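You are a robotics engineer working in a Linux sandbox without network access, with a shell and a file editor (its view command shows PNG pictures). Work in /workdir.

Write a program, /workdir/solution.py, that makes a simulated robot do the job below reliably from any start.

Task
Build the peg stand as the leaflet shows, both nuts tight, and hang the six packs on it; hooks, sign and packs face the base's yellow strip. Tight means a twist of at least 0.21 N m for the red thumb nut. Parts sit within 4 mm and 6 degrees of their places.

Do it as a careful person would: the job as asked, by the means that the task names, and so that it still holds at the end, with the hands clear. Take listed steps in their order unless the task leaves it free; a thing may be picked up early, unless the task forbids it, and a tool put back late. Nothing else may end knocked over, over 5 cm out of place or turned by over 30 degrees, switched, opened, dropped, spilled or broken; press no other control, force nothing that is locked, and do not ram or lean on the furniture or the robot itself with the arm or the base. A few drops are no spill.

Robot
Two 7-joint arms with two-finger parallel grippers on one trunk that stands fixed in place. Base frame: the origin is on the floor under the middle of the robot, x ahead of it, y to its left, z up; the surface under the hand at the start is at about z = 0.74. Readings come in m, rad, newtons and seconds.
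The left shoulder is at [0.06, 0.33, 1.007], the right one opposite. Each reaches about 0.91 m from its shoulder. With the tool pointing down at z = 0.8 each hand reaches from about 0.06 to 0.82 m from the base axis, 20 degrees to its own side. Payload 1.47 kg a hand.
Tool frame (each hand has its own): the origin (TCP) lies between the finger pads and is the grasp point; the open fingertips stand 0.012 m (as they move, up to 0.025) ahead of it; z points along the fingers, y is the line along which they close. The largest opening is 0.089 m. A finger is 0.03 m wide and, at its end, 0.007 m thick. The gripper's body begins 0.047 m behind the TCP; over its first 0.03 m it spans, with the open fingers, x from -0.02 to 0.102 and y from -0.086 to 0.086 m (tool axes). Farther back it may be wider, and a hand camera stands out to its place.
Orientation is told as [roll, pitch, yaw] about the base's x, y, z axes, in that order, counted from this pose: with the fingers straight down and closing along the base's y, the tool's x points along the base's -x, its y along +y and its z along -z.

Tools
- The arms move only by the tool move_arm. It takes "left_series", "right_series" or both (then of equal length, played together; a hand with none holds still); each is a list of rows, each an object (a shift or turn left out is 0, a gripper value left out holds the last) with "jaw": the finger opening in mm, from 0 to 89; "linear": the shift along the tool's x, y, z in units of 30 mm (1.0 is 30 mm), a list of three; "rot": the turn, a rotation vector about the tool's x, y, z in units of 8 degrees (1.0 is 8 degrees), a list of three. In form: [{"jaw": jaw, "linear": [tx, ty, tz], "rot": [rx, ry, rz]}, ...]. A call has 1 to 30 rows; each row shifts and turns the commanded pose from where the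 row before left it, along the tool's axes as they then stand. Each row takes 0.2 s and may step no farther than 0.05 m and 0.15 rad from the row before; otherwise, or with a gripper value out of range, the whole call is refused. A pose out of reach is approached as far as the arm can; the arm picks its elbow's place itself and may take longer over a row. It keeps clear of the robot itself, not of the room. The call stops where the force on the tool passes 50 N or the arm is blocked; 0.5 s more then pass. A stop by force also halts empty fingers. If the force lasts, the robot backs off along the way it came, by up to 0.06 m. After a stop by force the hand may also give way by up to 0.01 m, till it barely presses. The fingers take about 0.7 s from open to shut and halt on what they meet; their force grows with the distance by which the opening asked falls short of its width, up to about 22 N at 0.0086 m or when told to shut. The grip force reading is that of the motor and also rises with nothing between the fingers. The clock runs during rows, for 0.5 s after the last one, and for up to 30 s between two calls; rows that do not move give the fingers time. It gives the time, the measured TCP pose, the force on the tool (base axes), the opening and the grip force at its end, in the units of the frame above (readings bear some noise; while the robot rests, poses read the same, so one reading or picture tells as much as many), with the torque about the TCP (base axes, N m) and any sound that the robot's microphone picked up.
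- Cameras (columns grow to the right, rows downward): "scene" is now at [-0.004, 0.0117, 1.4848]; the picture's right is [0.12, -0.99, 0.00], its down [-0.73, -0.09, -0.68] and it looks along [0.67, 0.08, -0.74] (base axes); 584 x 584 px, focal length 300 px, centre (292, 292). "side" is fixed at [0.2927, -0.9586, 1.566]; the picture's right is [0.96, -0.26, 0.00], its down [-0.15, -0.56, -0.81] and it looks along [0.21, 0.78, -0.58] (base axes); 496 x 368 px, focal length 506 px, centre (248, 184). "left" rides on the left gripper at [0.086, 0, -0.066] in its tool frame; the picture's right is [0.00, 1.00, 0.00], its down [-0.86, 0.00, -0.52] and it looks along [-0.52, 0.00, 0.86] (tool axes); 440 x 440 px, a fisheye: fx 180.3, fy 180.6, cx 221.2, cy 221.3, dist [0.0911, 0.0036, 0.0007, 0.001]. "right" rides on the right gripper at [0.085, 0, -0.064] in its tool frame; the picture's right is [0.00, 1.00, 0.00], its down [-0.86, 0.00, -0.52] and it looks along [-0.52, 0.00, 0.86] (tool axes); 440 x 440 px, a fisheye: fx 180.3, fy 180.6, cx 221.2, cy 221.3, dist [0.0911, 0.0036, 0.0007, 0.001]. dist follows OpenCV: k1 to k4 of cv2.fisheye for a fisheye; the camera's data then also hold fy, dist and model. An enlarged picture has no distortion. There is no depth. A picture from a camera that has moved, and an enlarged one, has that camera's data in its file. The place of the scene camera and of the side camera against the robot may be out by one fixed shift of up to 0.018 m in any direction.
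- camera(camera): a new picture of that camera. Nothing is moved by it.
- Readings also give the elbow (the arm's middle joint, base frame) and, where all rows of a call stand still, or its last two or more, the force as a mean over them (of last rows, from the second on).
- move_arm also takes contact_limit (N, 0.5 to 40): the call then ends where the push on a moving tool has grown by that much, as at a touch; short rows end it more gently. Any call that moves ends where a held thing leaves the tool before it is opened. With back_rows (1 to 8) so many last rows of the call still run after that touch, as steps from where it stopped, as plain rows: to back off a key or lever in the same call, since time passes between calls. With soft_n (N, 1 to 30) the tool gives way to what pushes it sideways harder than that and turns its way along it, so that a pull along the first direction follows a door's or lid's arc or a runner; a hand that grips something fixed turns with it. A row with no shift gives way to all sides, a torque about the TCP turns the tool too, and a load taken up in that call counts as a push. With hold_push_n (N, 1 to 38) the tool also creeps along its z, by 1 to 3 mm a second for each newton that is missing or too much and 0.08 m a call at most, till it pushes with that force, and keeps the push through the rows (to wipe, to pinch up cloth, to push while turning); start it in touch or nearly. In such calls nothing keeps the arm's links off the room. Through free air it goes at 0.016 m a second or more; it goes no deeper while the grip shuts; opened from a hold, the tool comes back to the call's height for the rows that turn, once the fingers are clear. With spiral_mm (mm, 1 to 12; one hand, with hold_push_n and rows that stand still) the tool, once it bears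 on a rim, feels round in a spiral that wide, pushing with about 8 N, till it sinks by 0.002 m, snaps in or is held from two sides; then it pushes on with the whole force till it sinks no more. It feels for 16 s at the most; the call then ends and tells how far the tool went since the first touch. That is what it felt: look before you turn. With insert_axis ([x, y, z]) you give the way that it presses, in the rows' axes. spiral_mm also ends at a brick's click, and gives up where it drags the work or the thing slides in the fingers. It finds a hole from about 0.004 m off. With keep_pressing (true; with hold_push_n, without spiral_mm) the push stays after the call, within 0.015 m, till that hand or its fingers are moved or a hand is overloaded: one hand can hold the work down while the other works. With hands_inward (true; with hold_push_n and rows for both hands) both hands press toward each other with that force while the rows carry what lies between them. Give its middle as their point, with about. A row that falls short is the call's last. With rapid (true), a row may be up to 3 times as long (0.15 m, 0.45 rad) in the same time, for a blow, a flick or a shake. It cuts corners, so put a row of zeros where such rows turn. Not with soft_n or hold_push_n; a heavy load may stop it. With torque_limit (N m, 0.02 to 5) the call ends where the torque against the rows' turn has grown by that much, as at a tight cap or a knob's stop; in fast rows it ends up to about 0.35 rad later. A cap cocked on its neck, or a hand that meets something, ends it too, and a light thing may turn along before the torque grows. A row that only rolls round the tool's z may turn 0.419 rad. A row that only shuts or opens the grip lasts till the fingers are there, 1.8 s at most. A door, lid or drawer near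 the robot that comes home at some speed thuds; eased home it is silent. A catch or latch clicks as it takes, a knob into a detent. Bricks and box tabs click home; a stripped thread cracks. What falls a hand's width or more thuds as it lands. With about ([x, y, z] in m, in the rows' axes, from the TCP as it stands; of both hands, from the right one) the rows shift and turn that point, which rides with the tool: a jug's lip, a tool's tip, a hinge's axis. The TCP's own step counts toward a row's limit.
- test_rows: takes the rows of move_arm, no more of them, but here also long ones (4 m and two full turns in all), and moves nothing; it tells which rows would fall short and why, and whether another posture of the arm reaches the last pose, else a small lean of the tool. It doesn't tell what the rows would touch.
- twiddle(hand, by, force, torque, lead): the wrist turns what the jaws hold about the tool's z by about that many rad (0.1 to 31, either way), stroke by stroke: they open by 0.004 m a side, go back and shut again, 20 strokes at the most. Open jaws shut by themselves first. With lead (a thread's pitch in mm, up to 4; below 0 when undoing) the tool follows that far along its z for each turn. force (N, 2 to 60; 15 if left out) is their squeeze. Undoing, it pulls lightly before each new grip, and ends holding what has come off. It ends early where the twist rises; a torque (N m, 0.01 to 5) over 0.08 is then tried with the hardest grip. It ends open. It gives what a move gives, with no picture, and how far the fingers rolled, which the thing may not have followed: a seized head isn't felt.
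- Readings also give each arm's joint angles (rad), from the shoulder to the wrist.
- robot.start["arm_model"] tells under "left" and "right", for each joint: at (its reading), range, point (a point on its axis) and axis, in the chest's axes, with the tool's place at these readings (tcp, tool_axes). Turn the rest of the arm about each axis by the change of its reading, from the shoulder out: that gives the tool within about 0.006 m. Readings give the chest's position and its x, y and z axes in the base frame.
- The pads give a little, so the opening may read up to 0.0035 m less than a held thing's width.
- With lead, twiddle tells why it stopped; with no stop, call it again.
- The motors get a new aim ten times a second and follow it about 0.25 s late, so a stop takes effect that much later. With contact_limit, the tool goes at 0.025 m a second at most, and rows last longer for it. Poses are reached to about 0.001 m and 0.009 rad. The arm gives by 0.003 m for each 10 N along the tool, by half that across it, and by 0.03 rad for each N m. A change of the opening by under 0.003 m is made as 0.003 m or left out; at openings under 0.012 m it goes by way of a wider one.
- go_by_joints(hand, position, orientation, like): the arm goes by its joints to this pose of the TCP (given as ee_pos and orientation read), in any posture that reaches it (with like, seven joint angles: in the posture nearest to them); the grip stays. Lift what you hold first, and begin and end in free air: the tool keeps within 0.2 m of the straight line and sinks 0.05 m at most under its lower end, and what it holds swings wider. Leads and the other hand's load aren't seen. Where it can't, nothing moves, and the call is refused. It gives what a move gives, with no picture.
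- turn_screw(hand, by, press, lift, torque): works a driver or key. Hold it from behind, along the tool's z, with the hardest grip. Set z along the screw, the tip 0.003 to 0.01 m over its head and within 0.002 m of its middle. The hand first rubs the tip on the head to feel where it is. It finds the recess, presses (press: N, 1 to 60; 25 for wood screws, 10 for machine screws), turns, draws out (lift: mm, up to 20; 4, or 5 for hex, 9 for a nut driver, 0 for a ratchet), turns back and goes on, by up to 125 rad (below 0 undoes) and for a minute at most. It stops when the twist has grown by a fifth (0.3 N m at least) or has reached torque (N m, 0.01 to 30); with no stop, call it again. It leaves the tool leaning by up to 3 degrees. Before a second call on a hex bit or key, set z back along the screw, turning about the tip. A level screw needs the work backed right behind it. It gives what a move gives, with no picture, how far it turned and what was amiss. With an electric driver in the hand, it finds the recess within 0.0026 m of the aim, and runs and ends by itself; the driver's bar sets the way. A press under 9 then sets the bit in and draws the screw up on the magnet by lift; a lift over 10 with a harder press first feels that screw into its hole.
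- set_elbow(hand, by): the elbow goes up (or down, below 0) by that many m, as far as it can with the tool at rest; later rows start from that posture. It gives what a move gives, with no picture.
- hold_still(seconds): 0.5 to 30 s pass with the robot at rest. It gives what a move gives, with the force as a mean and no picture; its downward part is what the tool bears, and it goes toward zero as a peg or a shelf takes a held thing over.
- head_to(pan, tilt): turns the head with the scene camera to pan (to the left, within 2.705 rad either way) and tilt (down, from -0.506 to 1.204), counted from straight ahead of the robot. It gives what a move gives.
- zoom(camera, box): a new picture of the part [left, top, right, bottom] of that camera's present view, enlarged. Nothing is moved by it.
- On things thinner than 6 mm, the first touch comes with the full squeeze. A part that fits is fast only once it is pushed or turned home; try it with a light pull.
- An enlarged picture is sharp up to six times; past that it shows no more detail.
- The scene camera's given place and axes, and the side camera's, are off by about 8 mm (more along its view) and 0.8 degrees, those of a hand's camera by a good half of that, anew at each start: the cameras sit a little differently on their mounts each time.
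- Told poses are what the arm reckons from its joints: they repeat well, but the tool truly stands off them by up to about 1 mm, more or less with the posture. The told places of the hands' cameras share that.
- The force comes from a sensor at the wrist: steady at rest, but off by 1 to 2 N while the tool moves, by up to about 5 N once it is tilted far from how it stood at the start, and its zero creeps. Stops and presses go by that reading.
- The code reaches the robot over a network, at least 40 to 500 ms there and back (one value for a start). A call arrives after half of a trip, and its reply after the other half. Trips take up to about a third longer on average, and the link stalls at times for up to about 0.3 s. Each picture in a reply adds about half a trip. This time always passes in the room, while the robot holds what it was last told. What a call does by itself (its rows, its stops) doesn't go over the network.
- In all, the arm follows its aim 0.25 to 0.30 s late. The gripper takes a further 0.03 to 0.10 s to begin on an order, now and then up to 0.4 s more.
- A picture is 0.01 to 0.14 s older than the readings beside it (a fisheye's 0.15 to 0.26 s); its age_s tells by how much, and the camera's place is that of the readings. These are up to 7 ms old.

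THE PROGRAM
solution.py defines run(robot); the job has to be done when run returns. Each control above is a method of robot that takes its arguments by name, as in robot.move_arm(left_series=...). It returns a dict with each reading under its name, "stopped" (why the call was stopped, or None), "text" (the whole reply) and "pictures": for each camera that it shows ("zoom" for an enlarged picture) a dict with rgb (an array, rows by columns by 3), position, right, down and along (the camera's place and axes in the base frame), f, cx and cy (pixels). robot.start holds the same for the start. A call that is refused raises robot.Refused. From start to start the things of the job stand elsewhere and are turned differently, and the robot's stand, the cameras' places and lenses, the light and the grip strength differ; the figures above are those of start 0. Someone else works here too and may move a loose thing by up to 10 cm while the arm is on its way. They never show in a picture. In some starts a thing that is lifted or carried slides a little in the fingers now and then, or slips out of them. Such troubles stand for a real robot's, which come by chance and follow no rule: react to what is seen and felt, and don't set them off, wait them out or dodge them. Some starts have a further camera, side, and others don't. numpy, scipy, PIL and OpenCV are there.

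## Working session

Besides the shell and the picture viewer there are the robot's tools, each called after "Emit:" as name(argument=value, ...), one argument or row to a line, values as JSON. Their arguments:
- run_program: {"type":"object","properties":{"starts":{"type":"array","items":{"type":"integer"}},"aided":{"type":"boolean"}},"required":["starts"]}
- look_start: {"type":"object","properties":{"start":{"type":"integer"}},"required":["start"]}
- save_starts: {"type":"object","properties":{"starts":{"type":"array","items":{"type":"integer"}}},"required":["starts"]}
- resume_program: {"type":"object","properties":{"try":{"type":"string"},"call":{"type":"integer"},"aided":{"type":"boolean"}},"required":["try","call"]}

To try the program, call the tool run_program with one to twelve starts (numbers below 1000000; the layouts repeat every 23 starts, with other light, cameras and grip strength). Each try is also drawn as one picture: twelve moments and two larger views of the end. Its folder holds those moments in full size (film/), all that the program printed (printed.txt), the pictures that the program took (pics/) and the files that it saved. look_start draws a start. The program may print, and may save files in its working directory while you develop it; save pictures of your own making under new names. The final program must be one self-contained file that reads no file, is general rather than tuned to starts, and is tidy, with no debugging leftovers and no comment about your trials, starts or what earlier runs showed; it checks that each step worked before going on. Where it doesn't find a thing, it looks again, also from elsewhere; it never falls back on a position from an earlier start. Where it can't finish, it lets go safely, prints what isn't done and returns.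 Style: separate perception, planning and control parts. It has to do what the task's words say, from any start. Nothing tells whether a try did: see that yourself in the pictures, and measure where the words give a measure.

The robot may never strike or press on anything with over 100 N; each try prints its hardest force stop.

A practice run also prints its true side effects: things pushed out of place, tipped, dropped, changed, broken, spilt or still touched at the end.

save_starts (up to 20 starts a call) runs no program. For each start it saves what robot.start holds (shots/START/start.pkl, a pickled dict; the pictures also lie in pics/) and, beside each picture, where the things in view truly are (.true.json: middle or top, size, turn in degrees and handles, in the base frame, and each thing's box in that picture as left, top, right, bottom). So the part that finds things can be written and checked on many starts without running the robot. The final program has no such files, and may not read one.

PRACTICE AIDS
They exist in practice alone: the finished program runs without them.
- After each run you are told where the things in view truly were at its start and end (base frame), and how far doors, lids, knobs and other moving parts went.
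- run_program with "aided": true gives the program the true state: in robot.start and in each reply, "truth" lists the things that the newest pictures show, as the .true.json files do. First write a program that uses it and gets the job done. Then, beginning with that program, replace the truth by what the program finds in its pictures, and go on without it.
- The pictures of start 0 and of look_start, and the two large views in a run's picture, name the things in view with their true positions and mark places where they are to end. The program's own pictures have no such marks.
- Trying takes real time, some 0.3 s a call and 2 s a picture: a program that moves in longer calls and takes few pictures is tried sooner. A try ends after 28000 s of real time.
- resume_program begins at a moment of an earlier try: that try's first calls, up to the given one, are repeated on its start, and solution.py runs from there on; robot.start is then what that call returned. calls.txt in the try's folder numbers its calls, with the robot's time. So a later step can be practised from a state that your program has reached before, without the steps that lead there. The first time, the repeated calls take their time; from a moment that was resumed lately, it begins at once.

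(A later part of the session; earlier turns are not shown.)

```bash
cd /workdir && sed -n 1,300p src/f_planning.py
```

```text
# ---------------------------------------------------------------------------
# Planning: reach and routes
# ---------------------------------------------------------------------------

WRIST_BACK, WRIST_OFFSET, ARM_LENGTH = 0.247, 0.076, 0.649
TWIST_RANGE = (-15 * DEG, 375 * DEG)
LEAST_REACH, CRUISE_CLEARANCE, HAND_PAD = 0.010, 0.028, 2.0
STANCE_SCALE = np.array([1, 1, 1, 0.16, 0.16, 0.16])


def wrist_from_shoulder(arm, tools):
    return tools[..., :3, 3] - WRIST_BACK * tools[..., :3, 2] - arm.shoulder


def reach_margin(arm, tools):
    """How far each tool pose lies inside the arm's range."""
    wrist = wrist_from_shoulder(arm, tools)
    along = (wrist * tools[..., :3, 2]).sum(-1)
    across = np.sqrt(np.maximum((wrist ** 2).sum(-1) - along ** 2, 0))
    return np.minimum(ARM_LENGTH - np.hypot(across - WRIST_OFFSET, along), wrist[..., 0] - 0.13)


def bearing(arm, tools):
    wrist = wrist_from_shoulder(arm, tools)
    return np.arctan2(wrist[..., 1], wrist[..., 0])


def stance_of(tool):
    """A tool pose as six numbers: its position, the swing of the fingers from straight down, and its yaw."""
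    axis = np.cross(-EZ, tool[:3, 2])
    swing = axis / np.sinc(math.acos(np.clip(-tool[2, 2], -1, 1)) / math.pi)
    return np.r_[tool[:3, 3], swing[:2], yaw_of(turn(-swing) @ tool[:3, :3] @ FINGERS_DOWN)]


def tools_of(stances):
    stances = np.reshape(stances, (-1, 6))
    tools = np.tile(np.eye(4), (len(stances), 1, 1))
    tools[:, :3, 3] = stances[:, :3]
    tools[:, :3, :3] = turn(stances[:, 3:] * (1, 1, 0)) @ turn(stances[:, 3:] * (0, 0, 1)) @ FINGERS_DOWN
    return tools


def present_stance(arm):
    """The arm's stance, with the yaw wound as far as the wrist's last joint is."""
    stance = stance_of(arm.pose)
    expected = bearing(arm, arm.pose) + arm.sign * (arm.joints[6] + 195 * DEG)
    stance[5] = expected + wrap(stance[5] - expected)
    return stance


def within_reach(arm, stance, margin):
    """The stance drawn toward the shoulder until it has this margin."""
    stance = np.array(stance)
    for _ in range(4):
        short = max(0.0, margin - reach_margin(arm, tools_of(stance))[0])
        stance[:2] -= short * unit(stance[:2] - (0.35, 0.7 * arm.shoulder[1]))
    return stance


def outlines(arm, start, end):
    """Rough ways from one stance to another, as lists of stances."""
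    yield [start, end]
    lowest, rng = max(start[2], end[2]), np.random.default_rng(1)
    for height in lowest + np.array([0.0, 0.025, 0.055, 0.09, 0.13, 0.18, 0.24]):
        up, down = (within_reach(arm, np.r_[s[:2], height, s[3:]], 0.015) for s in (start, end))
        yield [start, up, down, end]
        for _ in range(10):
            middle = np.r_[rng.uniform((0.3, -0.2), (0.62, 0.2)) + (0, 0.4 * arm.shoulder[1]), height, 0, 0, 0]
            turn_from, turn_to = (within_reach(arm, np.r_[middle[:3], s[3:]], 0.02) for s in (start, end))
            yield [start, up, turn_from, turn_to, down, end]
            yield [start, up, (turn_from + turn_to) / 2, down, end]


def stance_gap(a, b):
    return np.linalg.norm((np.asarray(a) - b) * STANCE_SCALE, axis=-1)


def stances_along(way):
    return np.vstack([way[0]] + [np.linspace(a, b, 2 + int(stance_gap(a, b) / 0.012))[1:]
                                 for a, b in zip(way, way[1:]) if stance_gap(a, b) > MM])


class Passage:
    """The room that a tool and its load have between two stances."""

    def __init__(self, arm, start, end, obstacles):
        self.arm, self.ends, self.obstacles = arm, np.array([start, end]), obstacles
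        self.end_room = self.room(tools_of(self.ends))[:, None]
        self.least_reach = min(LEAST_REACH, *reach_margin(arm, tools_of(self.ends))) - 2 * MM
        self.random = np.random.default_rng(2)

    def room(self, tools):
        arm = self.arm
        room = separation(tools, hand_shape(round(arm.width), HAND_PAD).solids, self.obstacles, CRUISE_CLEARANCE)
        if arm.held:
            room = np.minimum(room, separation(tools @ arm.offset, arm.held.shape.solids, self.obstacles,
                                               CRUISE_CLEARANCE))
        return room

    def tolls(self, stances):
        """What it costs to pass through each stance: more close to things, endless too close or out of reach."""
        tools, from_ends = tools_of(stances), stance_gap(stances, self.ends[:, None])
        room = self.room(tools)
        needed = np.minimum((self.end_room - 1.5 * MM + 0.1 * from_ends).min(0), 0.008)
        wanted = np.minimum((self.end_room + 0.6 * from_ends).min(0), CRUISE_CLEARANCE)
        allowed = (room >= needed) & (reach_margin(self.arm, tools) >= self.least_reach)
        return np.where(allowed, 6 * np.maximum(wanted - room, 0), np.inf)

    def cost(self, way):
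        return stance_gap(way[:-1], way[1:]).sum() + self.tolls(stances_along(way)).sum()

    def explore(self):
        """A way found by growing random trees from both ends until they meet, or None."""
        trees = [[[end]] for end in self.ends]
        for attempt in range(500):
            share, spread = self.random.uniform(-0.5, 1.5), self.random.choice((0.03, 0.08, 0.15))
            aim = self.ends[0] + np.clip(share, 0, 1) * (self.ends[1] - self.ends[0])
            aim = aim + spread * self.random.normal(size=6) * (1, 1, 1, 2, 2, 4)
            tips = {}
            for side in (attempt % 2, 1 - attempt % 2):
                branch = trees[side][stance_gap([branch[-1] for branch in trees[side]], aim).argmin()]
                stances = stances_along([branch[-1], aim])
                free = np.argmax(np.r_[np.isinf(self.tolls(stances)), True])
                trees[side] += [[*branch, stance] for stance in stances[max(free - 1, 0):0:-4]]
                tips[side] = [*branch, stances[max(free - 1, 0)]]
                aim = tips[side][-1]
            if stance_gap(tips[0][-1], tips[1][-1]) < 2 * MM:
                return self.ease(tips[0] + tips[1][-2::-1])
        return None

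    def ease(self, way):
        """The way made shorter and roomier by leaving out and shifting its corners."""
        for _ in range(150):
            if len(way) > 2:
                k = self.random.integers(1, len(way) - 1)
                shifted = way[k] + 0.012 * self.random.normal(size=6) / STANCE_SCALE
                way[k - 1:k + 2] = min(([way[k - 1], *corner, way[k + 1]] for corner in ([way[k]], [], [shifted])),
                                       key=self.cost)
        return way


def routes(arm, target, obstacles):
    """Ways for the tool to a pose that keep it and its load clear of the obstacles, the best first."""
    start, end = present_stance(arm), stance_of(target)
    queue, passages = [], []
    for winding in range(-2, 3):
        wound = end + (0, 0, 0, 0, 0, 2 * math.pi * winding)
        twist = arm.sign * (wound[5] - bearing(arm, target))
        if TWIST_RANGE[0] < twist < TWIST_RANGE[1]:
            strain = 0.5 * max(0.0, abs(twist - math.pi) - 160 * DEG)
            passages.append(Passage(arm, start, wound, obstacles))
            queue += [(stance_gap(way[:-1], way[1:]).sum() + strain, passages[-1], way)
                      for way in outlines(arm, start, wound)]
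    given = 0
    while queue and given < 8:
        queue.sort(key=lambda entry: -entry[0])
        cost, passage, way = queue.pop()
        if passage is None:
            given += 1
            yield [*tools_of(stances_along(way)), target]
        elif np.isfinite(toll := passage.tolls(stances_along(way)).sum()):
            queue.append((cost + toll, None, way))
    for passage in passages * 2:
        if way := passage.explore():
            yield [*tools_of(stances_along(way)), target]


def parking_twist(arm):
    return np.clip(arm.sign * (present_stance(arm)[5] - bearing(arm, arm.pose)), 60 * DEG, 290 * DEG)


def parking(arm):
    """A pose beside the work area, with the upper arm upright and the wrist wound as it is, but off its stops."""
    outward = arm.sign * 30 * DEG
    return frame(arm.shoulder + (0.47 * math.cos(outward), 0.47 * math.sin(outward), 0.06),
                 tool_axes(outward + arm.sign * parking_twist(arm)))


def plain_posture(arm):
    """Rough joint angles for the parking pose with the elbow right above the line to the wrist."""
    outward = bearing(arm, parking(arm))
    return [-arm.sign * outward, 0.0, 0.0, 1.8, 0.0, 1.4, parking_twist(arm) - math.pi]


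def vantage(arm, point, yaw, height, obstacles):
    """A pose from which the hand's camera looks down at a point, facing along the yaw, or as near as it gets."""
    back = 0.6 * (height + 0.065) - 0.086
    stance = np.r_[point[:2] - back * np.array([math.cos(yaw), math.sin(yaw)]), point[2] + height, 0, 0, yaw]
    stance[0] = max(stance[0], 0.3)
    for _ in range(20):
        tool = tools_of(within_reach(arm, stance, 0.03))[0]
        if Body(hand_shape(89, HAND_PAD), tool).clearance(obstacles, 0.05) > 0.04:
            break
        stance[:3] += (-0.01, 0, 0.012)
    return tool


# ---------------------------------------------------------------------------
# Planning: grips, relays and the place of the base
# ---------------------------------------------------------------------------

HOP_COST, STEEPEST = 2.5, 62 * DEG
HOPELESS = 50.0
Hop = collections.namedtuple('Hop', 'arm grip part source target onto')


def way_out(shape, poses, tools, grip):
    """The shift that takes the open fingers off a thing and clear of it."""
    across, along = tools[..., :3, 1], tools[..., :3, 2]
    away = EZ - across[..., 2:] * across - along
    away /= np.linalg.norm(away, axis=-1, keepdims=True) + 1e-9
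    tips = tools[..., :3, 3] + fingertip(grip.width) * MM * along
    lowest = (tips * away).sum(-1) - 15 * MM * np.abs((tools[..., :3, 0] * away).sum(-1))
    corners = shape.corners() @ poses[..., :3, :3].swapaxes(-1, -2) + poses[..., None, :3, 3]
    return away * ((corners * away[..., None, :]).sum(-1).max(-1) - lowest + 12 * MM)[..., None]


def reach_cost(arm, tools):
    """The cost of working through the tool poses (..., step, 4, 4) with an arm; endless out of reach."""
    margin = reach_margin(arm, tools).min(-1)
    first = tools[..., 0, :, :]
    twist = arm.sign * (np.arctan2(-first[..., 0, 1], first[..., 1, 1]) - bearing(arm, first))
    cost = (1.5 * np.clip(1 - margin / 0.04, 0, 1) + 0.5 * np.clip(1 - np.abs(wrap(twist)) / (45 * DEG), 0, 1)
            + 3 * np.maximum(-arm.sign * first[..., 1, 3] - 0.08, 0))
    for failed in arm.failures:
        cost += 1.5 * (np.abs((first - failed) * (1, 1, 1, 25)).max((-1, -2)) < 0.15)
    return np.where(margin > LEAST_REACH, cost, np.inf)


def grip_options(shape, poses, entry, obstacles, arms=(), bias=0.0):
    """Each grip's cost at each pose, whatever the arm, and the tool poses that it passes through there.

    `entry` is the thing's way in, as shifts in its own axes, or None for straight up and down.
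    """
    poses = np.reshape(poses, (-1, 4, 4))
    ways = [raised(poses, 0.035)] if entry is None else [poses @ step for step in entry[:2]]
    costs = np.full((len(poses), len(shape.grips)), np.inf)
    tools = np.zeros((*costs.shape, 3 + len(ways), 4, 4))
    for g, grip in enumerate(shape.grips):
        at = poses @ grip.pose
        out = way_out(shape, poses, at, grip)
        tools[:, g] = np.stack([at, moved(at, out / 2), moved(at, out)] + [way @ grip.pose for way in ways], 1)
        costs[:, g] = grip.cost + 0.7 * (np.arccos(np.clip(-at[:, 2, 2], -1, 1)) / (45 * DEG)) ** 2
    costs += bias
    costs[-tools[:, :, 0, 2, 2] < math.cos(STEEPEST)] = np.inf
    if arms:
        costs[np.all([np.isinf(reach_cost(arm, tools)) for arm in arms], 0)] = np.inf
    for width, opening in {(grip.width, grip.opening) for grip in shape.grips}:
        alike = np.array([(grip.width, grip.opening) == (width, opening) for grip in shape.grips])
        tightest = np.full(costs.shape, 4 * MM)
        jaws = [(0, width + 5 * (entry is None)), (0, opening), (1, opening), (2, opening)]
        for step, jaw in jaws + [(3 + k, width) for k in range(len(ways))]:
            open_ = np.isfinite(costs) & alike & (tightest > 0.3 * MM)
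            room = separation(tools[open_][:, step], hand_shape(jaw, HAND_PAD).solids, obstacles, 4 * MM)
            tightest[open_] = np.minimum(tightest[open_], room)
        costs += np.where(tightest > 0.3 * MM, 1 - tightest / (4 * MM), np.inf)
    return costs, tools


def grip_costs(arms, shape, poses, entry, obstacles, bias=0.0):
    """The cost of each grip with each arm at each pose, as (pose, arm, grip)."""
    costs, tools = grip_options(shape, poses, entry, obstacles, arms, bias)
    return np.stack([costs + reach_cost(arm, tools) for arm in arms], 1)


def slot_bias(slot):
    """Rules out the grips with which a slot cannot be filled; a pack is led with the camera in front of it."""
    return np.array([0.0 if grip.firm and (slot.shape.kind != 'pack' or grip.pose[1, 0] < 0) else np.inf
                     for grip in slot.shape.grips])


def takings(arms, part, obstacles):
    """The poses in which a part may be gripped and the costs of the grips there.

    A part with rockings may be gripped aslant: it tips over into the line of the closing fingers.
    """
    twins = part.shape.twins(part.pose)
    rockings = part.shape.rockings if lean_of(part.pose) < 8 * DEG else []
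    sources = np.array([*twins, *(part.pose @ rocking for rocking in rockings)])
    costs = grip_costs(arms, part.shape, sources, None, obstacles)
    costs[len(twins):] += [1.2 if grip.cost == 0 else np.inf for grip in part.shape.grips]
    return sources, costs


def finger_room(world, arms, part):
    """Where the fingers will need to be to grip the other things that lie about."""
    fingers = []
    for body in world.others(part):
        if body.slot is None and body.kind in ('bar', 'sign', 'nut'):
            sources, costs = takings(arms, body, world.others(body, part) + [TABLE])
            k, _, g = np.unravel_index(costs.argmin(), costs.shape)
            grip = body.shape.grips[g]
            reach = grip.opening / 2 + 9
            fingers.append(Body(block('fingers', (-12, 12), (-reach, reach), (0, 20)), sources[k] @ grip.pose))
    return fingers


def resting_places(shape, room_map, wishes):
```

```bash
cd /workdir && sed -n 301,560p src/f_planning.py; cat src/g_control.py
```

```text
    """Poses in which a part can be set down on the table near the wished points, and the room round each."""
    places, found = grid(*WORK_AREA, 0.005), {}
    places = places[room_map[cells(places)] > 0.012]
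    for r, rest in enumerate(shape.rests):
        repeats = shape.folds if abs(rest[2, 2]) > 0.99 else 1
        for k in range(math.ceil(12 / repeats)):
            turned = spin(EZ, k * 30 * DEG) @ rest
            rim = np.unique(np.round(apply(turned, shape.points)[:, :2] / 0.004), axis=0) * 0.004
            room = np.minimum(room_map[cells(places[:, None, :2] + rim)].min(1), 0.05)
            for wish in wishes:
                best = np.argmax(6 * room - np.linalg.norm(places[:, :2] - wish[:2], axis=1) - (room < 0.006))
                if room[best] >= 0.006:
                    found[r, k, best] = moved(turned, places[best]), room[best]
    return [pose for pose, _ in found.values()], np.array([room for _, room in found.values()])


RELAY_RISK = {'post': 3.0, 'bar': 0.5, 'sign': 0.5, 'hook': 2.0, 'nut': 0.0, 'pack': 0.5}


def hands_clash(shape):
    """For each two grips on a shape, whether two hands in them would come too close."""
    hand, tools = hand_shape(30, 6.0), np.array([grip.pose for grip in shape.grips])
    return np.array([separation(tools, hand.solids, [Body(hand, tool)]) < 0.012 for tool in tools])


class Transfer:
    """The ways to bring a part to its slot: straight there, or by setting it down or handing it over first.

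    `costs` tells for each target, arm and grip what is left to pay once the part is held like that.
    """

    def __init__(self, world, arms, part, slot, goal):
        self.world, self.arms, self.part, self.goal = world, arms, part, goal
        self.obstacles = world.others(part) + [TABLE]
        self.targets = part.shape.twins(goal)
        self.costs = grip_costs(arms, part.shape, self.targets, slot.entry, self.obstacles, slot_bias(slot))
        self.onto = np.array(['slot'] * len(self.targets))

    def add(self, onto, targets, costs):
        self.targets = np.concatenate([self.targets, targets.reshape(-1, 4, 4)])
        self.costs = np.concatenate([self.costs, costs.reshape(-1, *self.costs.shape[1:])])
        self.onto = np.r_[self.onto, [onto] * (len(self.costs) - len(self.onto))]

    def with_relays(self, keep_out=()):
        """Adds places on the table, outside the given bodies, at which the part can be gripped anew."""
        part, shape = self.part, self.part.shape
        room_map = self.world.room_map([*self.world.others(part), *keep_out, *finger_room(self.world, self.arms, part)])
        wishes = [np.array([0.35, 0.0]), (part.position + self.goal[:3, 3]) / 2, part.position]
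        spots, room = resting_places(shape, room_map, wishes[:2 if shape.kind == 'nut' else 3])
        drops = np.array([0, 3, 6] if shape.kind in ('nut', 'hook') else [0]) * MM
        laid = np.array([[shape.twins(raised(spot, drop)) for spot in spots] for drop in drops])
        laid = laid.reshape(len(drops), len(spots), shape.folds, 4, 4)
        costs = grip_costs(self.arms, shape, laid, None, [*self.obstacles, *keep_out[-1:]])
        costs = costs.reshape(*laid.shape[:3], *self.costs.shape[1:])
        risk = np.maximum(1 - room / 0.02, 0) + np.where(laid[0, :, 0, 2, 2] > 0.9, RELAY_RISK[shape.kind], 0.3)
        take_up, set_down = costs[0].min(1), costs + (150 * drops[:, None] + risk)[..., None, None, None]
        onward = np.full(len(spots), HOPELESS)
        for _ in range(4):
            best = np.minimum(self.costs.min(0), (set_down.min((0, 2)) + onward[:, None, None]).min(0, initial=np.inf))
            onward = np.minimum((take_up + best).min((1, 2)) + HOP_COST, HOPELESS)
        self.add('table', laid, set_down + onward[:, None, None, None])
        return self

    def with_hand_overs(self):
        """Adds poses in the air in which the other hand can take a long part over."""
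        shape = self.part.shape
        if shape.kind in ('bar', 'sign'):
            poses = np.array([twin for x, yaw, roll in itertools.product((0.38, 0.46), range(0, 360, 30), (-45, 45))
                              for twin in shape.twins(flat(x, 0, 0.99, yaw * DEG) @ spin(EX, roll * DEG))])
            costs = grip_costs(self.arms, shape, poses, None, self.obstacles)
            lean = (poses[:, None] @ [grip.pose for grip in shape.grips])[..., 1, 2]
            costs += np.stack([np.where(-arm.sign * lean > 0.4, 0, np.inf) for arm in self.arms], 1)
            onward = (costs + self.costs.min(0))[:, ::-1, None] + np.where(hands_clash(shape), np.inf, HOP_COST)
            self.add('air', poses, costs + onward.min(-1))
        return self

    def first_hop(self, sources, take, onto):
        """The whole cost and the first hop, given the costs of taking the part as (source, arm, grip)."""
        give = np.where(np.isin(self.onto, onto)[:, None, None], self.costs, np.inf)
        total = take.min(0) + give.min(0)
        a, g = np.unravel_index(total.argmin(), total.shape)
        source = sources[take[:, a, g].argmin()]
        turning = np.arccos(np.clip((np.einsum('nij,ij->n', self.targets[:, :3, :3], source[:3, :3]) - 1) / 2, -1, 1))
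        k = (give[:, a, g] + 0.1 * turning).argmin()
        return total[a, g], Hop(self.arms[a], self.part.shape.grips[g], self.part, source, self.targets[k], self.onto[k])

    def from_rest(self, onto=('slot', 'table', 'air')):
        return self.first_hop(*takings(self.arms, self.part, self.obstacles), onto)

    def from_other_hand(self, giver):
        sources, take = takings(self.arms, self.part, [*self.obstacles, Body(hand_shape(30, 6.0), giver.pose)])
        take[:, self.arms.index(giver)] = np.inf
        return self.first_hop(sources, take, ('slot', 'table'))

    def from_own_hand(self, arm):
        take = np.full((1, *self.costs.shape[1:]), np.inf)
        take[0, self.arms.index(arm), [grip is arm.grip for grip in self.part.shape.grips]] = 0
        return self.first_hop([self.part.pose], take, 'table')


def cheapest(plans, limit=HOPELESS):
    cost, plan = min(plans, key=lambda pair: pair[0], default=(np.inf, None))
    return plan if cost < limit else None


def next_transfer(world, arms, part, base_pose=None):
    """The transfer of a part to the next free slot of its kind."""
    slot = next(slot for slot in STEPS if slot.shape is part.shape and not world.mounted(slot))
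    return Transfer(world, arms, part, slot, (world.one('base').pose if base_pose is None else base_pose) @ slot.pose)


def plan_reseating(world, arms, part, slot):
    """A grip on a nut or pack that is on its stud or hook, to bring it home from there; or None."""
    sources, obstacles = part.shape.twins(part.pose), world.others(part)
    costs = grip_costs(arms, part.shape, sources, [UP], obstacles, slot_bias(slot))
    if part.kind == 'pack':
        costs += grip_costs(arms, part.shape, world.goal(slot), [UP], obstacles)
    k, a, g = np.unravel_index(costs.argmin(), costs.shape)
    return cheapest([(costs[k, a, g], Hop(arms[a], part.shape.grips[g], part, sources[k], world.goal(slot), 'seat'))])


def plan_step(world, arms, slot):
    """The next hop toward filling a slot, or None if no loose part can be brought there."""
    if part := world.perched(slot):
        return plan_reseating(world, arms, part, slot)
    transfers = [Transfer(world, arms, part, slot, world.goal(slot)) for part in world.loose(slot.shape)]
    return (cheapest([transfer.from_rest() for transfer in transfers], 2 * HOP_COST)
            or cheapest([transfer.with_relays().with_hand_overs().from_rest() for transfer in transfers]))


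def plan_hand_over(world, arms, giver):
    hop = cheapest([next_transfer(world, arms, giver.held).with_relays().from_other_hand(giver)])
    if hop is None:
        raise Mishap(f'the other hand cannot take the {giver.held.kind}')
    return hop


Nudge = collections.namedtuple('Nudge', 'arm part tool shift')


def touches(part):
    """Poses of the shut hand in which its fingertips rest on top of a part."""
    points = []
    for low, high in part.shape.solids:
        half, longest = (high - low) / 2, np.diag(high - low)[np.argmax(high - low)]
        rise = (half / (np.abs(part.pose[2, :3]) + 1e-9)).min() * EZ
        points += [apply(part.pose, low + half + share * longest) + rise for share in (-0.35, 0, 0.35)]
    swings = [(0, 0)] + [tilt * DEG * turn(k * 45 * DEG * EZ)[:2, 0] for tilt in (22, 44) for k in range(8)]
    tools = tools_of([(0, 0, 0, *swing, yaw * DEG) for swing in swings for yaw in range(0, 360, 45)])
    tip = np.array([(x, y, fingertip(0)) for x in (-15, 15) for y in (-7, 7)]) * MM @ tools[:, :3, :3].swapaxes(1, 2)
    lowest = tip[..., 2:] < tip[..., 2:].min(1, keepdims=True) + MM
    tools = np.concatenate([moved(tools, point - (tip * lowest).sum(1) / lowest.sum(1)) for point in points])
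    return tools[separation(raised(tools, 1.5 * MM), hand_shape(0).solids, [part]) > 0]


def plan_nudge(world, arms, part):
    """How to draw a part that cannot be gripped where it lies into the open, by a fingertip on its top; or None."""
    others, hand = world.others(part) + [TABLE], hand_shape(0, HAND_PAD).solids
    shifts = np.array([length * turn(k * 30 * DEG * EZ)[:, 0] for length in (0.025, 0.05, 0.08) for k in range(12)])
    poses = np.array([[moved(part.pose, share * shift) for share in (0.15, 0.3, 0.5, 0.75, 1)] for shift in shifts])
    room = separation(poses, part.shape.solids, others[:-1], 0.03).reshape(len(shifts), -1)
    take = grip_costs(arms, part.shape, [part.shape.twins(pose) for pose in poses[:, -1]], None, others)
    costs = np.minimum(take.reshape(len(shifts), -1).min(1), 8) - 60 * room[:, -1] + 15 * np.linalg.norm(shifts, axis=1)
    costs += 400 * np.maximum(min(part.clearance(others[:-1]), 0) - room.min(1), 0)
    costs[world.room_map([])[cells(poses[:, -1, :3, 3])] < 0.02] += 3
    tools = touches(part)
    for way in (0.0, -0.02, -0.04):
        tools = tools[separation(tools @ frame(way * EZ), hand, others) > MM]
    aside = np.linalg.norm((tools[:, :3, 3] + fingertip(0) * MM * tools[:, :3, 2] - part.middle)[:, :2], axis=1)
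    plans = []
    for k in np.argsort(costs)[:12] if len(tools) else ():
        ways = np.stack([moved(tools, share * shifts[k]) for share in (0, 0.25, 0.5, 0.75, 1)], 1)
        free = separation(ways, hand, others).reshape(len(tools), -1).min(1) > MM
        for arm in arms:
            cost = np.where(free, reach_cost(arm, ways) + 2 * (1 + tools[:, 2, 2]) + 15 * aside, np.inf)
            plans.append((costs[k] + cost.min(), Nudge(arm, part, tools[cost.argmin()], shifts[k])))
    return cheapest(plans)


def plan_clearing(world, arms, parts, sweep):
    """A hop that takes one of the parts out of the way of the base's sweep, or None."""
    return cheapest([next_transfer(world, arms, part, sweep[-1].pose).with_relays(sweep).from_rest('table')
                     for part in parts])


def build_costs(world, arms, shifts):
    """What it would cost to do all steps with the base moved by each of the shifts."""
    base, total = world.one('base'), np.zeros(len(shifts))
    stand, supply = [base, TABLE], {}
    for slot in STEPS[1:]:
        shape, goal = slot.shape, base.pose @ slot.pose
        if shape not in supply:
            supply[shape] = [takings(arms, part, world.others(part) + [TABLE])[1].min(0) for part in world.loose(shape)]
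        costs, tools = grip_options(shape, shape.twins(goal)[::max(1, shape.folds // 4)], slot.entry, stand,
                                    bias=slot_bias(slot))
        usable = np.nonzero(np.isfinite(costs))
        tools = shifts[:, None, None] @ tools[usable]
        give = np.stack([costs[usable] + reach_cost(arm, tools) for arm in arms], 1)
        cost = give.min((1, 2), initial=np.inf) + HOP_COST + RELAY_RISK[shape.kind]
        for take in sorted(supply[shape], key=lambda costs: -costs.min())[:1]:
            if np.isfinite(take.min()):
                cost = np.minimum(cost, (give + take[:, usable[1]] - take.min()).min((1, 2), initial=np.inf))
        total += np.minimum(cost, 100)
        stand.append(Body(shape, goal))
    return total


Drag = collections.namedtuple('Drag', 'target grips clearing')


def plan_drag(world, arms):
    """Where to pull the base with both hands so that all steps are in easy reach; None if it may stay."""
    base = world.one('base')
    steps = np.array(list(itertools.product(np.arange(-0.24, 0.001, 0.015), np.arange(-0.09, 0.1, 0.03),
                                            np.arange(-45, 46, 15) * DEG)))
    targets = np.array([flat(*(base.position + (x, y, 0)), yaw_of(base.pose) + yaw) for x, y, yaw in steps])
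    sweeps = np.array([[blend(base.pose, target, share) for share in (0.2, 0.4, 0.6, 0.8, 1)] for target in targets])

    def swept_room(bodies):
        return separation(sweeps, base.shape.solids, bodies, 0.02).reshape(len(targets), -1).min(1)

    fixtures = [body for body in world.bodies if body.kind in FIXTURES]
    movable = world.others(base, *fixtures)
    free = swept_room(fixtures) > min(0.012, base.clearance(fixtures) - MM)
    room_map = world.room_map([])
    free &= np.array([room_map[cells(apply(target, base.shape.points[::4]))].min() > 0.012 for target in targets])
    blocked = np.array([swept_room([body]) < min(0.015, base.clearance([body]) - MM) for body in movable])
    effort = 2.5 + 8 * np.hypot(steps[:, 0], steps[:, 1]) + 1.5 * np.abs(steps[:, 2]) + 3.0 * blocked.sum(0)
    choices = np.flatnonzero(free)
    costs = build_costs(world, arms, np.concatenate([targets[choices] @ inverse(base.pose), [UP]]))
    obstacles = world.others(base) + [TABLE]
    start = grip_costs(arms, base.shape, base.pose, None, obstacles)[0]
    for k in np.argsort(costs[:-1] + effort[choices])[:40]:
        choice = choices[k]
        if costs[k] + effort[choice] >= costs[-1]:
            break
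        blockers = [body for body, row in zip(movable, blocked) if row[choice]]
        sweep = [base.at(pose) for pose in sweeps[choice]]
        holds = start + grip_costs(arms, base.shape, targets[choice], None, world.others(base, *blockers) + [TABLE])[0]
        pairs = [(holds[0, i] + holds[1, j], i, j) for i, j in itertools.product(*map(np.flatnonzero, np.isfinite(holds)))
                 if hands_apart(arms, [base.shape.grips[i], base.shape.grips[j]], (base.pose, targets[choice]))]
        clearing = plan_clearing(world, arms, blockers, sweep) if pairs and blockers else None
        if pairs and (clearing or not blockers):
            return Drag(targets[choice], [base.shape.grips[i] for i in min(pairs)[1:]], clearing)
    return None


def hands_apart(arms, grips, poses):
    """Whether two hands on the base keep clear of each other, with the arms uncrossed."""
    shape = hand_shape(grips[0].opening, 8.0)
    for pose in poses:
        left, right = (pose @ grip.pose for grip in grips)
        if left[1, 3] < right[1, 3] - 0.06 or Body(shape, left).clearance([Body(shape, right)]) < 0.02:
            return False
    return True


# ---------------------------------------------------------------------------
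# Control: the robot
# ---------------------------------------------------------------------------

ROW_SHIFT, ROW_TURN, ROWS_PER_CALL = 0.030, 8 * DEG, 30
FREE_STEP, CARRY_STEP, FINE_STEP, CREEP_STEP = 0.045, 0.028, 0.005, 0.002


def row_between(a, b):
    twist = twist_between(a, b)
    return {'linear': (twist[:3] / ROW_SHIFT).tolist(), 'rot': (twist[3:] / ROW_TURN).tolist()}


def rows_through(poses, step):
    """Rows that lead from the first pose through the others; poses that lie close together share a row."""
    rows, last = [], poses[0]
    for pose, following in zip(poses[1:], [*poses[2:], None]):
        if following is not None and step > FINE_STEP and np.all(np.array(gap(last, following)) < (step, 0.145)):
            continue
        distance, angle = gap(last, pose)
        count = max(1, math.ceil(distance / step), math.ceil(angle / 0.145))
        rows += [row_between(blend(last, pose, k / count), blend(last, pose, (k + 1) / count)) for k in range(count)]
        last = pose
    return rows


class Rig:
    """The robot and its latest readings."""

    def __init__(self, robot):
        self.robot, self.readings = robot, dict(robot.start)
        self.arms = [Arm(self, 'left', 1), Arm(self, 'right', -1)]

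    def call(self, control, **arguments):
        """Works a control. Gives why it stopped, or an empty text."""
        reply = getattr(self.robot, control)(**arguments)
        self.readings.update(reply)
        for arm in self.arms:
            if arm.held:
                arm.held.pose = arm.pose @ arm.offset
        return reply['stopped'] or ''

    def play(self, series, **options):
        """Plays rows, given by arm, in as many calls as they need."""
        for first in range(0, max(map(len, series.values())), ROWS_PER_CALL):
            stop = self.call('move_arm', **options, **{
                arm.name + '_series': rows[first:first + ROWS_PER_CALL] for arm, rows in series.items()})
            if stop:
                return stop
        return ''

    def picture(self, camera):
        return self.robot.camera(camera=camera)['pictures'][camera]

    def zoom(self, camera, box):
        return self.robot.zoom(camera=camera, box=[float(edge) for edge in box])['pictures']['zoom']

    def limbs(self):
        return [body for arm in self.arms for body in arm.limbs()]


class Arm:
    """One arm with its gripper, and what it holds: the body, the grip and the body's pose in the tool frame."""

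    def __init__(self, rig, name, sign):
        self.rig, self.name, self.sign = rig, name, sign
        self.held = self.grip = self.offset = None
        self.failures = []
        start = rig.readings
        self.shoulder = np.array(start['chest position']) + start['arm_model'][name]['point'][1]
        self.lens = start['pictures'][name]
        self.eye = inverse(self.pose) @ picture_pose(self.lens)

    def reading(self, name):
        return np.array(self.rig.readings[f'{self.name}_{name}'], float)

    @property
    def pose(self):
        axes = Rotation.from_euler('xyz', self.reading('orientation')).as_matrix() @ FINGERS_DOWN
        return frame(self.reading('ee_pos'), axes)

    @property
    def width(self):
        return float(np.clip(self.reading('grip_width') / MM, 0, 89))

    @property
    def joints(self):
        return self.reading('joint angles')

    @property
    def hand(self):
        return Body(hand_shape(round(self.width)), self.pose)

    def limbs(self):
        """The hand, the forearm and the upper arm."""
        joints = [self.pose[:3, 3] - WRIST_BACK * self.pose[:3, 2], self.reading('elbow'), self.shoulder]
        bodies = [self.hand]
        for a, b in zip(joints, joints[1:]):
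            x = unit(b - a)
            y = unit(np.cross(EZ + 0.01 * EX, x))
            link = block('link', (-40, np.linalg.norm(b - a) / MM + 40), (-60, 60), (-65, 65))
            bodies.append(Body(link, frame(a, np.column_stack([x, y, np.cross(x, y)]))))
        return bodies

    def move(self, *poses, step=FINE_STEP, **options):
        return self.rig.play({self: rows_through([self.pose, *poses], step)}, **options)

    def can_follow(self, poses):
        """Asks the robot whether the arm reaches all along a way."""
        picks = np.unique(np.linspace(0, len(poses) - 1, ROWS_PER_CALL + 1).round().astype(int))
        way = [self.pose] + [poses[k] for k in picks[1:]]
        reply = self.rig.robot.test_rows(**{self.name + '_series': [row_between(a, b) for a, b in zip(way, way[1:])]})
        return not any('fall short' in key for key in reply)

    def swing_to(self, pose, like):
        """Goes by the joints to a pose, in the posture nearest to these angles, where the robot allows it."""
        orientation = Rotation.from_matrix(pose[:3, :3] @ FINGERS_DOWN).as_euler('xyz')
        with contextlib.suppress(self.rig.robot.Refused):
            self.rig.call('go_by_joints', hand=self.name, position=pose[:3, 3].tolist(),
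                          orientation=orientation.tolist(), like=[float(angle) for angle in like])

    def settle(self, pose, **options):
        """Moves to a pose close by and corrects what is left over."""
        for _ in range(3):
            distance, angle = gap(self.pose, pose)
            if distance < 0.6 * MM and angle < 0.6 * DEG:
                break
            stop = self.move(pose, **options)
            if stop:
                return stop
        return ''

    def set_jaw(self, opening):
        return self.rig.play({self: [{'jaw': float(opening)}]})

    def take(self, body, grip):
        self.held, self.grip, self.offset = body, grip, inverse(grip.pose)
        body.pose = self.pose @ self.offset

    def tool_for(self, pose):
        """The tool's pose that puts the held thing into this one."""
        return pose @ inverse(self.offset)

    def grips_well(self):
        return abs(self.width - self.grip.width) < 1.3

    def grips_anything(self):
        return self.width > self.grip.squeeze + 1.3

    def let_go(self):
        self.set_jaw(self.grip.opening)
        self.held = None

    def feel_in(self, push, radius):
        """Presses down and feels round for the hole."""
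        down = self.pose[:3, :3].T @ -EZ
        return self.rig.play({self: [{}] * 6}, hold_push_n=push, spiral_mm=radius, insert_axis=down.tolist())
```

```bash
cd /workdir && cat src/h_job.py
```

```text
# ---------------------------------------------------------------------------
# Control: handling of the parts
# ---------------------------------------------------------------------------

NUT_TORQUE, THREAD_PITCH, THREAD_LENGTH = 0.3, 1.0, 6 * MM
LIFT = 0.035


class Handler:
    """Carries out the planned moves and checks each of them."""

    def __init__(self, rig, world, observer):
        self.rig, self.world, self.observer = rig, world, observer

    def obstacles(self, arm):
        return self.world.others(arm.held) + [TABLE] + [other.hand for other in self.rig.arms if other is not arm]

    def travel(self, arm, target, unseen=()):
        """Takes the tool through free air to a pose."""
        if np.all(np.array(gap(arm.pose, target)) < (MM, DEG)):
            return
        for way in itertools.islice(routes(arm, target, [*self.obstacles(arm), *unseen]), 12):
            if arm.can_follow(way):
                stop = arm.move(*way[1:], step=CARRY_STEP if arm.held else FREE_STEP)
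                self.check(arm, stop)
                if np.any(np.array(gap(arm.pose, target)) > (0.01, 4 * DEG)):
                    raise Mishap(f'the {arm.name} hand fell short')
                return
        raise Mishap(f'there is no way for the {arm.name} hand')

    def check(self, arm, stop):
        """Raises a mishap if a move ended early or the held thing no longer sits as it was gripped."""
        if arm.held and not arm.grips_well():
            raise Mishap(f'the {arm.held.kind} slipped')
        if stop:
            raise Mishap(f'the {arm.name} hand was stopped')

    def rise(self, arm, height):
        """Lifts the hand by a step, drawing it in as far as its reach asks."""
        return arm.move(tools_of(within_reach(arm, stance_of(raised(arm.pose, height)), 0.005))[0], contact_limit=8)

    def park(self):
        """Takes both hands out of the head's view, and undoes the drift of the elbows."""
        for arm in sorted(self.rig.arms, key=lambda arm: -arm.pose[2, 3]):
            try:
                if np.linalg.norm(arm.pose[:3, 3] - parking(arm)[:3, 3]) > 0.02:
                    self.travel(arm, parking(arm))
            except Mishap:
                for _ in range(math.ceil((1.06 - arm.pose[2, 3]) / 0.04)):
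                    self.rise(arm, 0.04)
            if arm.pose[2, 3] > 1.03 and (abs(arm.joints[2]) > 0.45 or gap(arm.pose, parking(arm))[0] > 0.02):
                arm.swing_to(parking(arm), plain_posture(arm))

    def nearest_arm(self, point):
        """The arm on the point's side; the other one is taken out of its way."""
        arm, other = self.rig.arms[::1 if point[1] > 0 else -1]
        if gap(other.pose, parking(other))[0] > 0.02:
            self.park()
        return arm

    def look_round(self, point, shape):
        """Views from several sides of a point at which a thing of this shape may lie or stand."""
        arm, size = self.nearest_arm(point), shape.radius / MM
        unseen = [Body(block('unseen', (-size, size), (-size, size), (0, min(1.3 * size, 90))), frame(point))]
        aim, margin = point + min(0.3 * shape.radius, 0.02) * EZ, shape.radius + 0.03
        views = [self.observer.scene_view(aim, margin)]
        for yaw in np.array([90, 0, 270]) * DEG:
            with contextlib.suppress(Mishap):
                height = 0.2 if shape.kind == 'post' else 0.09 + 0.7 * shape.radius
                self.travel(arm, vantage(arm, aim, arm.sign * yaw, height, self.world.bodies + unseen), unseen)
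                views.append(self.observer.hand_view(arm, aim, margin))
        return [view for view in views if view]

    def grasp(self, hop):
        """Looks at a part from close by and grips it. Gives False if it lies so that a new plan is needed."""
        arm, grip, part = hop.arm, hop.grip, hop.part
        arm.set_jaw(grip.opening)
        tool = hop.source @ grip.pose
        self.travel(arm, moved(tool, way_out(part.shape, hop.source, tool, grip)))
        relation = inverse(part.pose) @ hop.source
        self.observer.inspect(arm, part)
        source = nearest_spin(part.pose, hop.source) if part.kind == 'nut' else part.pose @ relation
        tool = source @ grip.pose
        others = self.world.others(part) + [TABLE]
        if gap(source, hop.source)[1] > 10 * DEG or Body(hand_shape(grip.opening), tool).clearance(others) < -MM:
            return False
        self.travel(arm, moved(tool, way_out(part.shape, source, tool, grip)))
        self.check(arm, arm.move(tool, contact_limit=6) or arm.settle(tool, contact_limit=6))
        arm.set_jaw(grip.squeeze)
        arm.take(part, grip)
        if not arm.grips_well():
            self.withdraw(arm)
            raise Mishap(f'the fingers did not close on the {part.kind} as they should')
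        return True

    def lift(self, arm):
        self.check(arm, arm.move(raised(arm.pose, LIFT), step=0.009))

    def withdraw(self, arm):
        """Opens the fingers and takes them off the thing."""
        part, grip = arm.held, arm.grip
        arm.let_go()
        self.check(arm, arm.move(moved(arm.pose, way_out(part.shape, part.pose, arm.pose, grip)), step=0.01))

    def carry(self, arm, pose):
        self.travel(arm, arm.tool_for(pose))

    def lower(self, arm, pose, beyond):
        """Lowers the held thing to a pose, the last bit slowly, and on by up to `beyond` until it touches."""
        force = 3 if arm.held.kind in ('bar', 'sign', 'pack') else 4
        near = arm.tool_for(raised(pose, 3 * MM))
        if not (arm.pose[2, 3] > near[2, 3] + MM and arm.move(near, contact_limit=force)):
            arm.move(arm.tool_for(raised(pose, -beyond)), step=CREEP_STEP, contact_limit=force)

    def set_down(self, arm, target):
        """Sets the held thing down on the table. A nut or hook may tip or roll, so it is measured anew."""
        part = arm.held
        self.carry(arm, raised(target, LIFT))
        self.lower(arm, target, 2 * MM)
        self.withdraw(arm)
        if part.kind in ('nut', 'hook') or gap(part.pose, target)[0] > 4 * MM:
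            self.world.forget(part)

    def mount(self, arm, slot, target):
        """Brings the held part into its slot."""
        twin = inverse(self.world.goal(slot)) @ target
        if arm.held.kind == 'pack':
            self.carry(arm, target @ slot.entry[0])
            self.hang(arm, slot)
        else:
            self.carry(arm, raised(target @ slot.entry[0], 0.012))
            self.insert(arm, slot, twin)
        self.finish(arm, slot)

    def finish(self, arm, slot):
        """Takes a part that has found its seat the rest of the way, lets it go and checks that it sits."""
        part = arm.held
        if part.kind == 'nut':
            self.tighten(arm, slot)
        elif part.kind == 'pack':
            goal = self.world.goal(slot)
            arm.settle(arm.tool_for(goal @ slot.entry[-1]), contact_limit=3)
            self.lower(arm, goal, 1.5 * MM)
        self.withdraw(arm)
        if not self.observer.confirm(arm, part, slot):
            raise Mishap(f'the {slot.name} does not sit in its place')
        self.world.install(part, slot)

    def insert(self, arm, slot, twin):
        """Lowers the held part into or onto its seat, feeling for it where it does not go in."""
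        part, slack = arm.held, min(slot.mouth / 4, 2.5 * MM if slot.shape.kind == 'hook' else math.inf)
        for attempt in range(3):
            above = raised(self.world.goal(slot) @ slot.entry[0] @ twin, 0.012 * (attempt > 0))
            self.check(arm, arm.move(arm.tool_for(above), contact_limit=4))
            goal = self.observer.align(arm, slot) @ twin
            seated = raised(goal, THREAD_LENGTH if part.kind == 'nut' else 0.0)
            self.check(arm, arm.settle(arm.tool_for(raised(goal, slot.mouth + 3 * MM)), contact_limit=4))
            self.lower(arm, seated, slack)
            if seated[2, 3] + slack < part.position[2] < goal[2, 3] + slot.mouth - 6 * MM:
                arm.move(raised(arm.pose, seated[2, 3] - part.position[2] - 2 * MM), step=CREEP_STEP, contact_limit=8)
            if part.position[2] > seated[2, 3] + slack and arm.grips_well():
                arm.feel_in(10, 4)
            self.check(arm, '')
            if part.position[2] < seated[2, 3] + slack:
                return
            self.check(arm, arm.move(raised(arm.pose, 0.012)))
        raise Mishap(f'the {slot.name} does not go in')

    def tighten(self, arm, slot):
        """Spins the held nut down its stud until the twist is reached."""
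        for _ in range(6):
            stop = self.rig.call('twiddle', hand=arm.name, by=25, lead=THREAD_PITCH, torque=NUT_TORQUE, force=15)
            if stop:
                break
        if 'rose to the torque' not in stop:
            self.withdraw(arm)
            raise Mishap(f'the {slot.name} did not run down tight')

    def hang(self, arm, slot):
        """Threads the held pack onto its hook."""
        for _ in range(3):
            goal = self.observer.align(arm, slot)
            look, *way = [arm.tool_for(goal @ step) for step in slot.entry]
            self.check(arm, arm.move(way[0], step=0.008) or arm.settle(way[0]))
            stop = arm.move(*way[1:3], step=CREEP_STEP, contact_limit=3) or arm.move(way[-1], contact_limit=3)
            self.check(arm, '')
            if not stop:
                return
            back = arm.pose[:3, 3] @ goal[:3, 1] - MM
            self.check(arm, arm.move(*[pose for pose in way[::-1] if pose[:3, 3] @ goal[:3, 1] < back], look))
        raise Mishap(f'the {slot.name} does not go onto its hook')

    def nudge(self, plan):
        """Draws a part aside with the shut fingertips on its top."""
        arm, back = plan.arm, frame(-0.04 * EZ)
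        arm.set_jaw(0)
        self.travel(arm, plan.tool @ back)
        if not arm.move(raised(plan.tool, 4 * MM), contact_limit=4):
            arm.move(raised(plan.tool, -6 * MM), step=CREEP_STEP, contact_limit=4)
        start = arm.pose
        arm.move(moved(start, plan.shift), contact_limit=15)
        plan.part.pose = moved(plan.part.pose, arm.pose[:3, 3] - start[:3, 3])
        arm.move(arm.pose @ back, step=0.01)
        self.world.forget(plan.part)

    def drag_base(self, drag):
        """Pulls the base over the table by its two sockets."""
        base, arms = self.world.one('base'), self.rig.arms
        for arm, grip in zip(arms, drag.grips):
            arm.set_jaw(grip.opening)
            tool = base.pose @ grip.pose
            self.travel(arm, moved(tool, way_out(base.shape, base.pose, tool, grip)))
            self.observer.inspect(arm, base)
        for arm, grip in zip(arms, drag.grips):
            self.check(arm, arm.move(base.pose @ grip.pose, contact_limit=6))
        self.rig.play({arm: [{'jaw': 0.0}] for arm in arms})
        distance, angle = gap(base.pose, drag.target)
        shares = np.linspace(0, 1, 2 + int((distance + 0.15 * angle) / 0.006))
        holds = [inverse(base.pose) @ arm.pose for arm in arms]
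        if all(abs(arm.width - grip.width) < 1.5 for arm, grip in zip(arms, drag.grips)):
            ways = [[blend(base.pose, drag.target, share) @ hold for share in shares] for hold in holds]
            self.rig.play({arm: [row_between(a, b) for a, b in zip(way, way[1:])] for arm, way in zip(arms, ways)})
        self.world.put_base(blend(*(arm.pose @ inverse(hold) for arm, hold in zip(arms, holds)), 0.5))
        self.world.put_base(flat(*base.position[:2], TABLE_Z, yaw_of(base.pose)))
        self.rig.play({arm: [{'jaw': grip.opening}] for arm, grip in zip(arms, drag.grips)})
        self.rig.play({arm: [row_between(arm.pose, raised(arm.pose, 0.01))] * 6 for arm in arms})

    def put_away(self, arm):
        """Sets the held thing down at a free place or, failing that, right below the hand."""
        part = arm.held
        with contextlib.suppress(Mishap):
            self.rise(arm, LIFT)
            hop = cheapest([next_transfer(self.world, self.rig.arms, part).with_relays().from_own_hand(arm)], np.inf)
            if hop:
                arm.grip = arm.grip._replace(width=arm.width)
                self.set_down(arm, hop.target)
        if arm.held and arm.grips_anything():
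            floor = self.world.on_floor([part.middle])[0, 2]
            arm.move(raised(arm.pose, floor - part.corners[:, 2].min() - 2 * MM), contact_limit=3)

    def make_safe(self):
        """Frees the hands after a mishap and lifts them clear."""
        for arm in self.rig.arms:
            if part := arm.held:
                if arm.grips_anything():
                    self.put_away(arm)
                if arm.held:
                    part.airborne = not arm.grips_anything()
                    arm.let_go()
                self.world.forget(part)
            for _ in range(5):
                if arm.hand.clearance(self.world.bodies + [TABLE]) < 0.012 or arm.pose[2, 3] < 0.84:
                    self.rise(arm, 0.03)


def nearest_spin(pose, like):
    """The pose of a round thing, spun about its axis so that it is turned most like the given one."""
    between = pose[:3, :3].T @ like[:3, :3]
    pose = pose @ spin(EZ, math.atan2(between[1, 0] - between[0, 1], between[0, 0] + between[1, 1]))
    return flat(*pose[:3, 3], yaw_of(pose)) if lean_of(pose) < 8 * DEG else pose


# ---------------------------------------------------------------------------
# The job
# ---------------------------------------------------------------------------

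HEAD_TILTS = (0.88, 0.8, 0.95)
LOOKOUTS = [np.array([x, y, TABLE_Z]) for x in (0.4, 0.68) for y in (-0.42, -0.14, 0.14, 0.42)]
TRIES_PER_STEP = 14


class Job:
    def __init__(self, robot):
        self.rig, self.world = Rig(robot), World()
        self.observer = Observer(self.rig, self.world)
        self.handler = Handler(self.rig, self.world, self.observer)
        self.given_up = set()

    def undone(self):
        return [slot for slot in STEPS[1:] if not self.world.mounted(slot)]

    def prepare(self, head_tilt):
        """Clears the view, finds the things and calibrates the cameras on the base. Gives whether that worked."""
        self.rig.call('head_to', pan=0.0, tilt=head_tilt)
        self.handler.park()
        self.observer.first_survey()
        base, views = self.world.one('base'), []
        for arm in self.rig.arms if base else ():
            for yaw in np.array([15, 110, 250]) * DEG:
                with contextlib.suppress(Mishap):
                    self.handler.travel(arm, vantage(arm, base.position, arm.sign * yaw, 0.2, self.world.bodies))
                    views.append(self.observer.hand_view(arm, base.corners, 0.05))
            self.handler.park()
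        return base is not None and self.observer.calibrate([view for view in views if view])

    def clues(self, shape):
        """Places at which a missing part may be: first as seen by the head, then by the hands all over the table."""
        yield from self.observer.head_clues(shape)
        near = self.world.last_seen.get(shape) or self.world.one('board') or self.world.one('base')
        for point in sorted(LOOKOUTS, key=lambda point: np.linalg.norm(point - near.position)):
            with contextlib.suppress(Mishap):
                arm = self.handler.nearest_arm(point)
                self.handler.travel(arm, vantage(arm, point, 0.0, 0.22, self.world.bodies))
                yield from self.observer.hand_clues(arm, shape, point)

    def hunt(self, shape):
        """Finds one missing part of a shape, wherever and however it lies. Gives whether it did."""
        studied = []
        for point in self.clues(shape):
            if all(np.linalg.norm(point - other) > 0.3 * shape.radius for other in studied):
                studied.append(point)
                views = self.handler.look_round(point, shape)
                if views and self.observer.study(shape, point, views):
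                    return True
        return False

    def find_missing(self, slot):
        """Hunts for all missing parts; for one that a hunt has missed, again only once it is needed."""
        for shape in PARTS:
            needed = shape is slot.shape and not self.world.loose(shape)
            if self.world.lacks(shape) > 0 and (needed or shape not in self.given_up):
                if not all(self.hunt(shape) for _ in range(self.world.lacks(shape))):
                    self.given_up.add(shape)
                self.handler.park()

    def shift(self, hop, slot):
        """Carries out a hop. What fails in it is avoided next time, and the part is measured anew."""
        handler, arm, part, pose = self.handler, hop.arm, hop.part, hop.source
        giver = next((other for other in self.rig.arms if other.held is part), None)
        try:
            if not handler.grasp(hop):
                if giver:
                    raise Mishap(f'the {part.kind} cannot be handed over')
                return
            if giver:
                handler.withdraw(giver)
                handler.travel(giver, parking(giver))
            elif hop.onto != 'seat':
                handler.lift(arm)
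            pose = hop.target
            if hop.onto == 'seat':
                handler.finish(arm, slot)
            elif hop.onto == 'slot':
                handler.mount(arm, slot, hop.target)
            elif hop.onto == 'table':
                handler.set_down(arm, hop.target)
            else:
                handler.carry(arm, hop.target)
                self.shift(plan_hand_over(self.world, self.rig.arms, arm), slot)
        except Mishap:
            if not arm.held or arm.grips_well():
                arm.failures.append(pose @ hop.grip.pose)
            if not any(other.held is part for other in self.rig.arms):
                self.world.forget(part)
            raise

    def advance(self, slot, tolerance):
        """Does the next thing toward filling a slot."""
        world, arms = self.world, self.rig.arms
        for part in world.loose(slot.shape):
            if part.kind != 'nut' and world.sits(part, slot, tolerance):
                return world.install(part, slot)
        if slot is STEPS[1]:
            self.observer.map_clutter()
            if drag := plan_drag(world, arms):
                return self.shift(drag.clearing, slot) if drag.clearing else self.handler.drag_base(drag)
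        if hop := plan_step(world, arms, slot):
            return self.shift(hop, slot)
        for part in world.loose(slot.shape):
            if nudge := plan_nudge(world, arms, part):
                nudge.arm.failures.append(nudge.tool)
                return self.handler.nudge(nudge)
        for part in world.loose(slot.shape):
            world.forget(part)
        raise Mishap(f'no part for the {slot.name} is found within reach')

    def fill(self, slot):
        """Works on a slot until its part sits in it."""
        for attempt in range(TRIES_PER_STEP):
            try:
                self.find_missing(slot)
                self.advance(slot, (3 + attempt / 5) * MM)
            except Exception as mishap:
                print(f'{slot.name}: {mishap}')
                self.handler.make_safe()
            self.handler.park()
            self.observer.survey()
            if self.world.mounted(slot):
                return
        raise Mishap(f'the {slot.name} could not be fitted')

    def run(self):
        if not any(self.prepare(tilt) for tilt in HEAD_TILTS):
            raise Mishap('the base is not to be found')
        for slot in STEPS[1:]:
            self.fill(slot)
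        for part in self.observer.review([body for body in self.world.bodies if body.kind == 'pack']):
            slot, part.slot = part.slot, None
            self.world.forget(part)
            self.fill(slot)


def run(robot):
    job = Job(robot)
    try:
        job.run()
    except Exception as reason:
        print(f'Stopped: {reason}')
        job.handler.make_safe()
        job.handler.park()
    undone = job.undone()
    print('Not done: ' + ', '.join(slot.name for slot in undone) if undone else 'The peg stand is built and stocked.')
```

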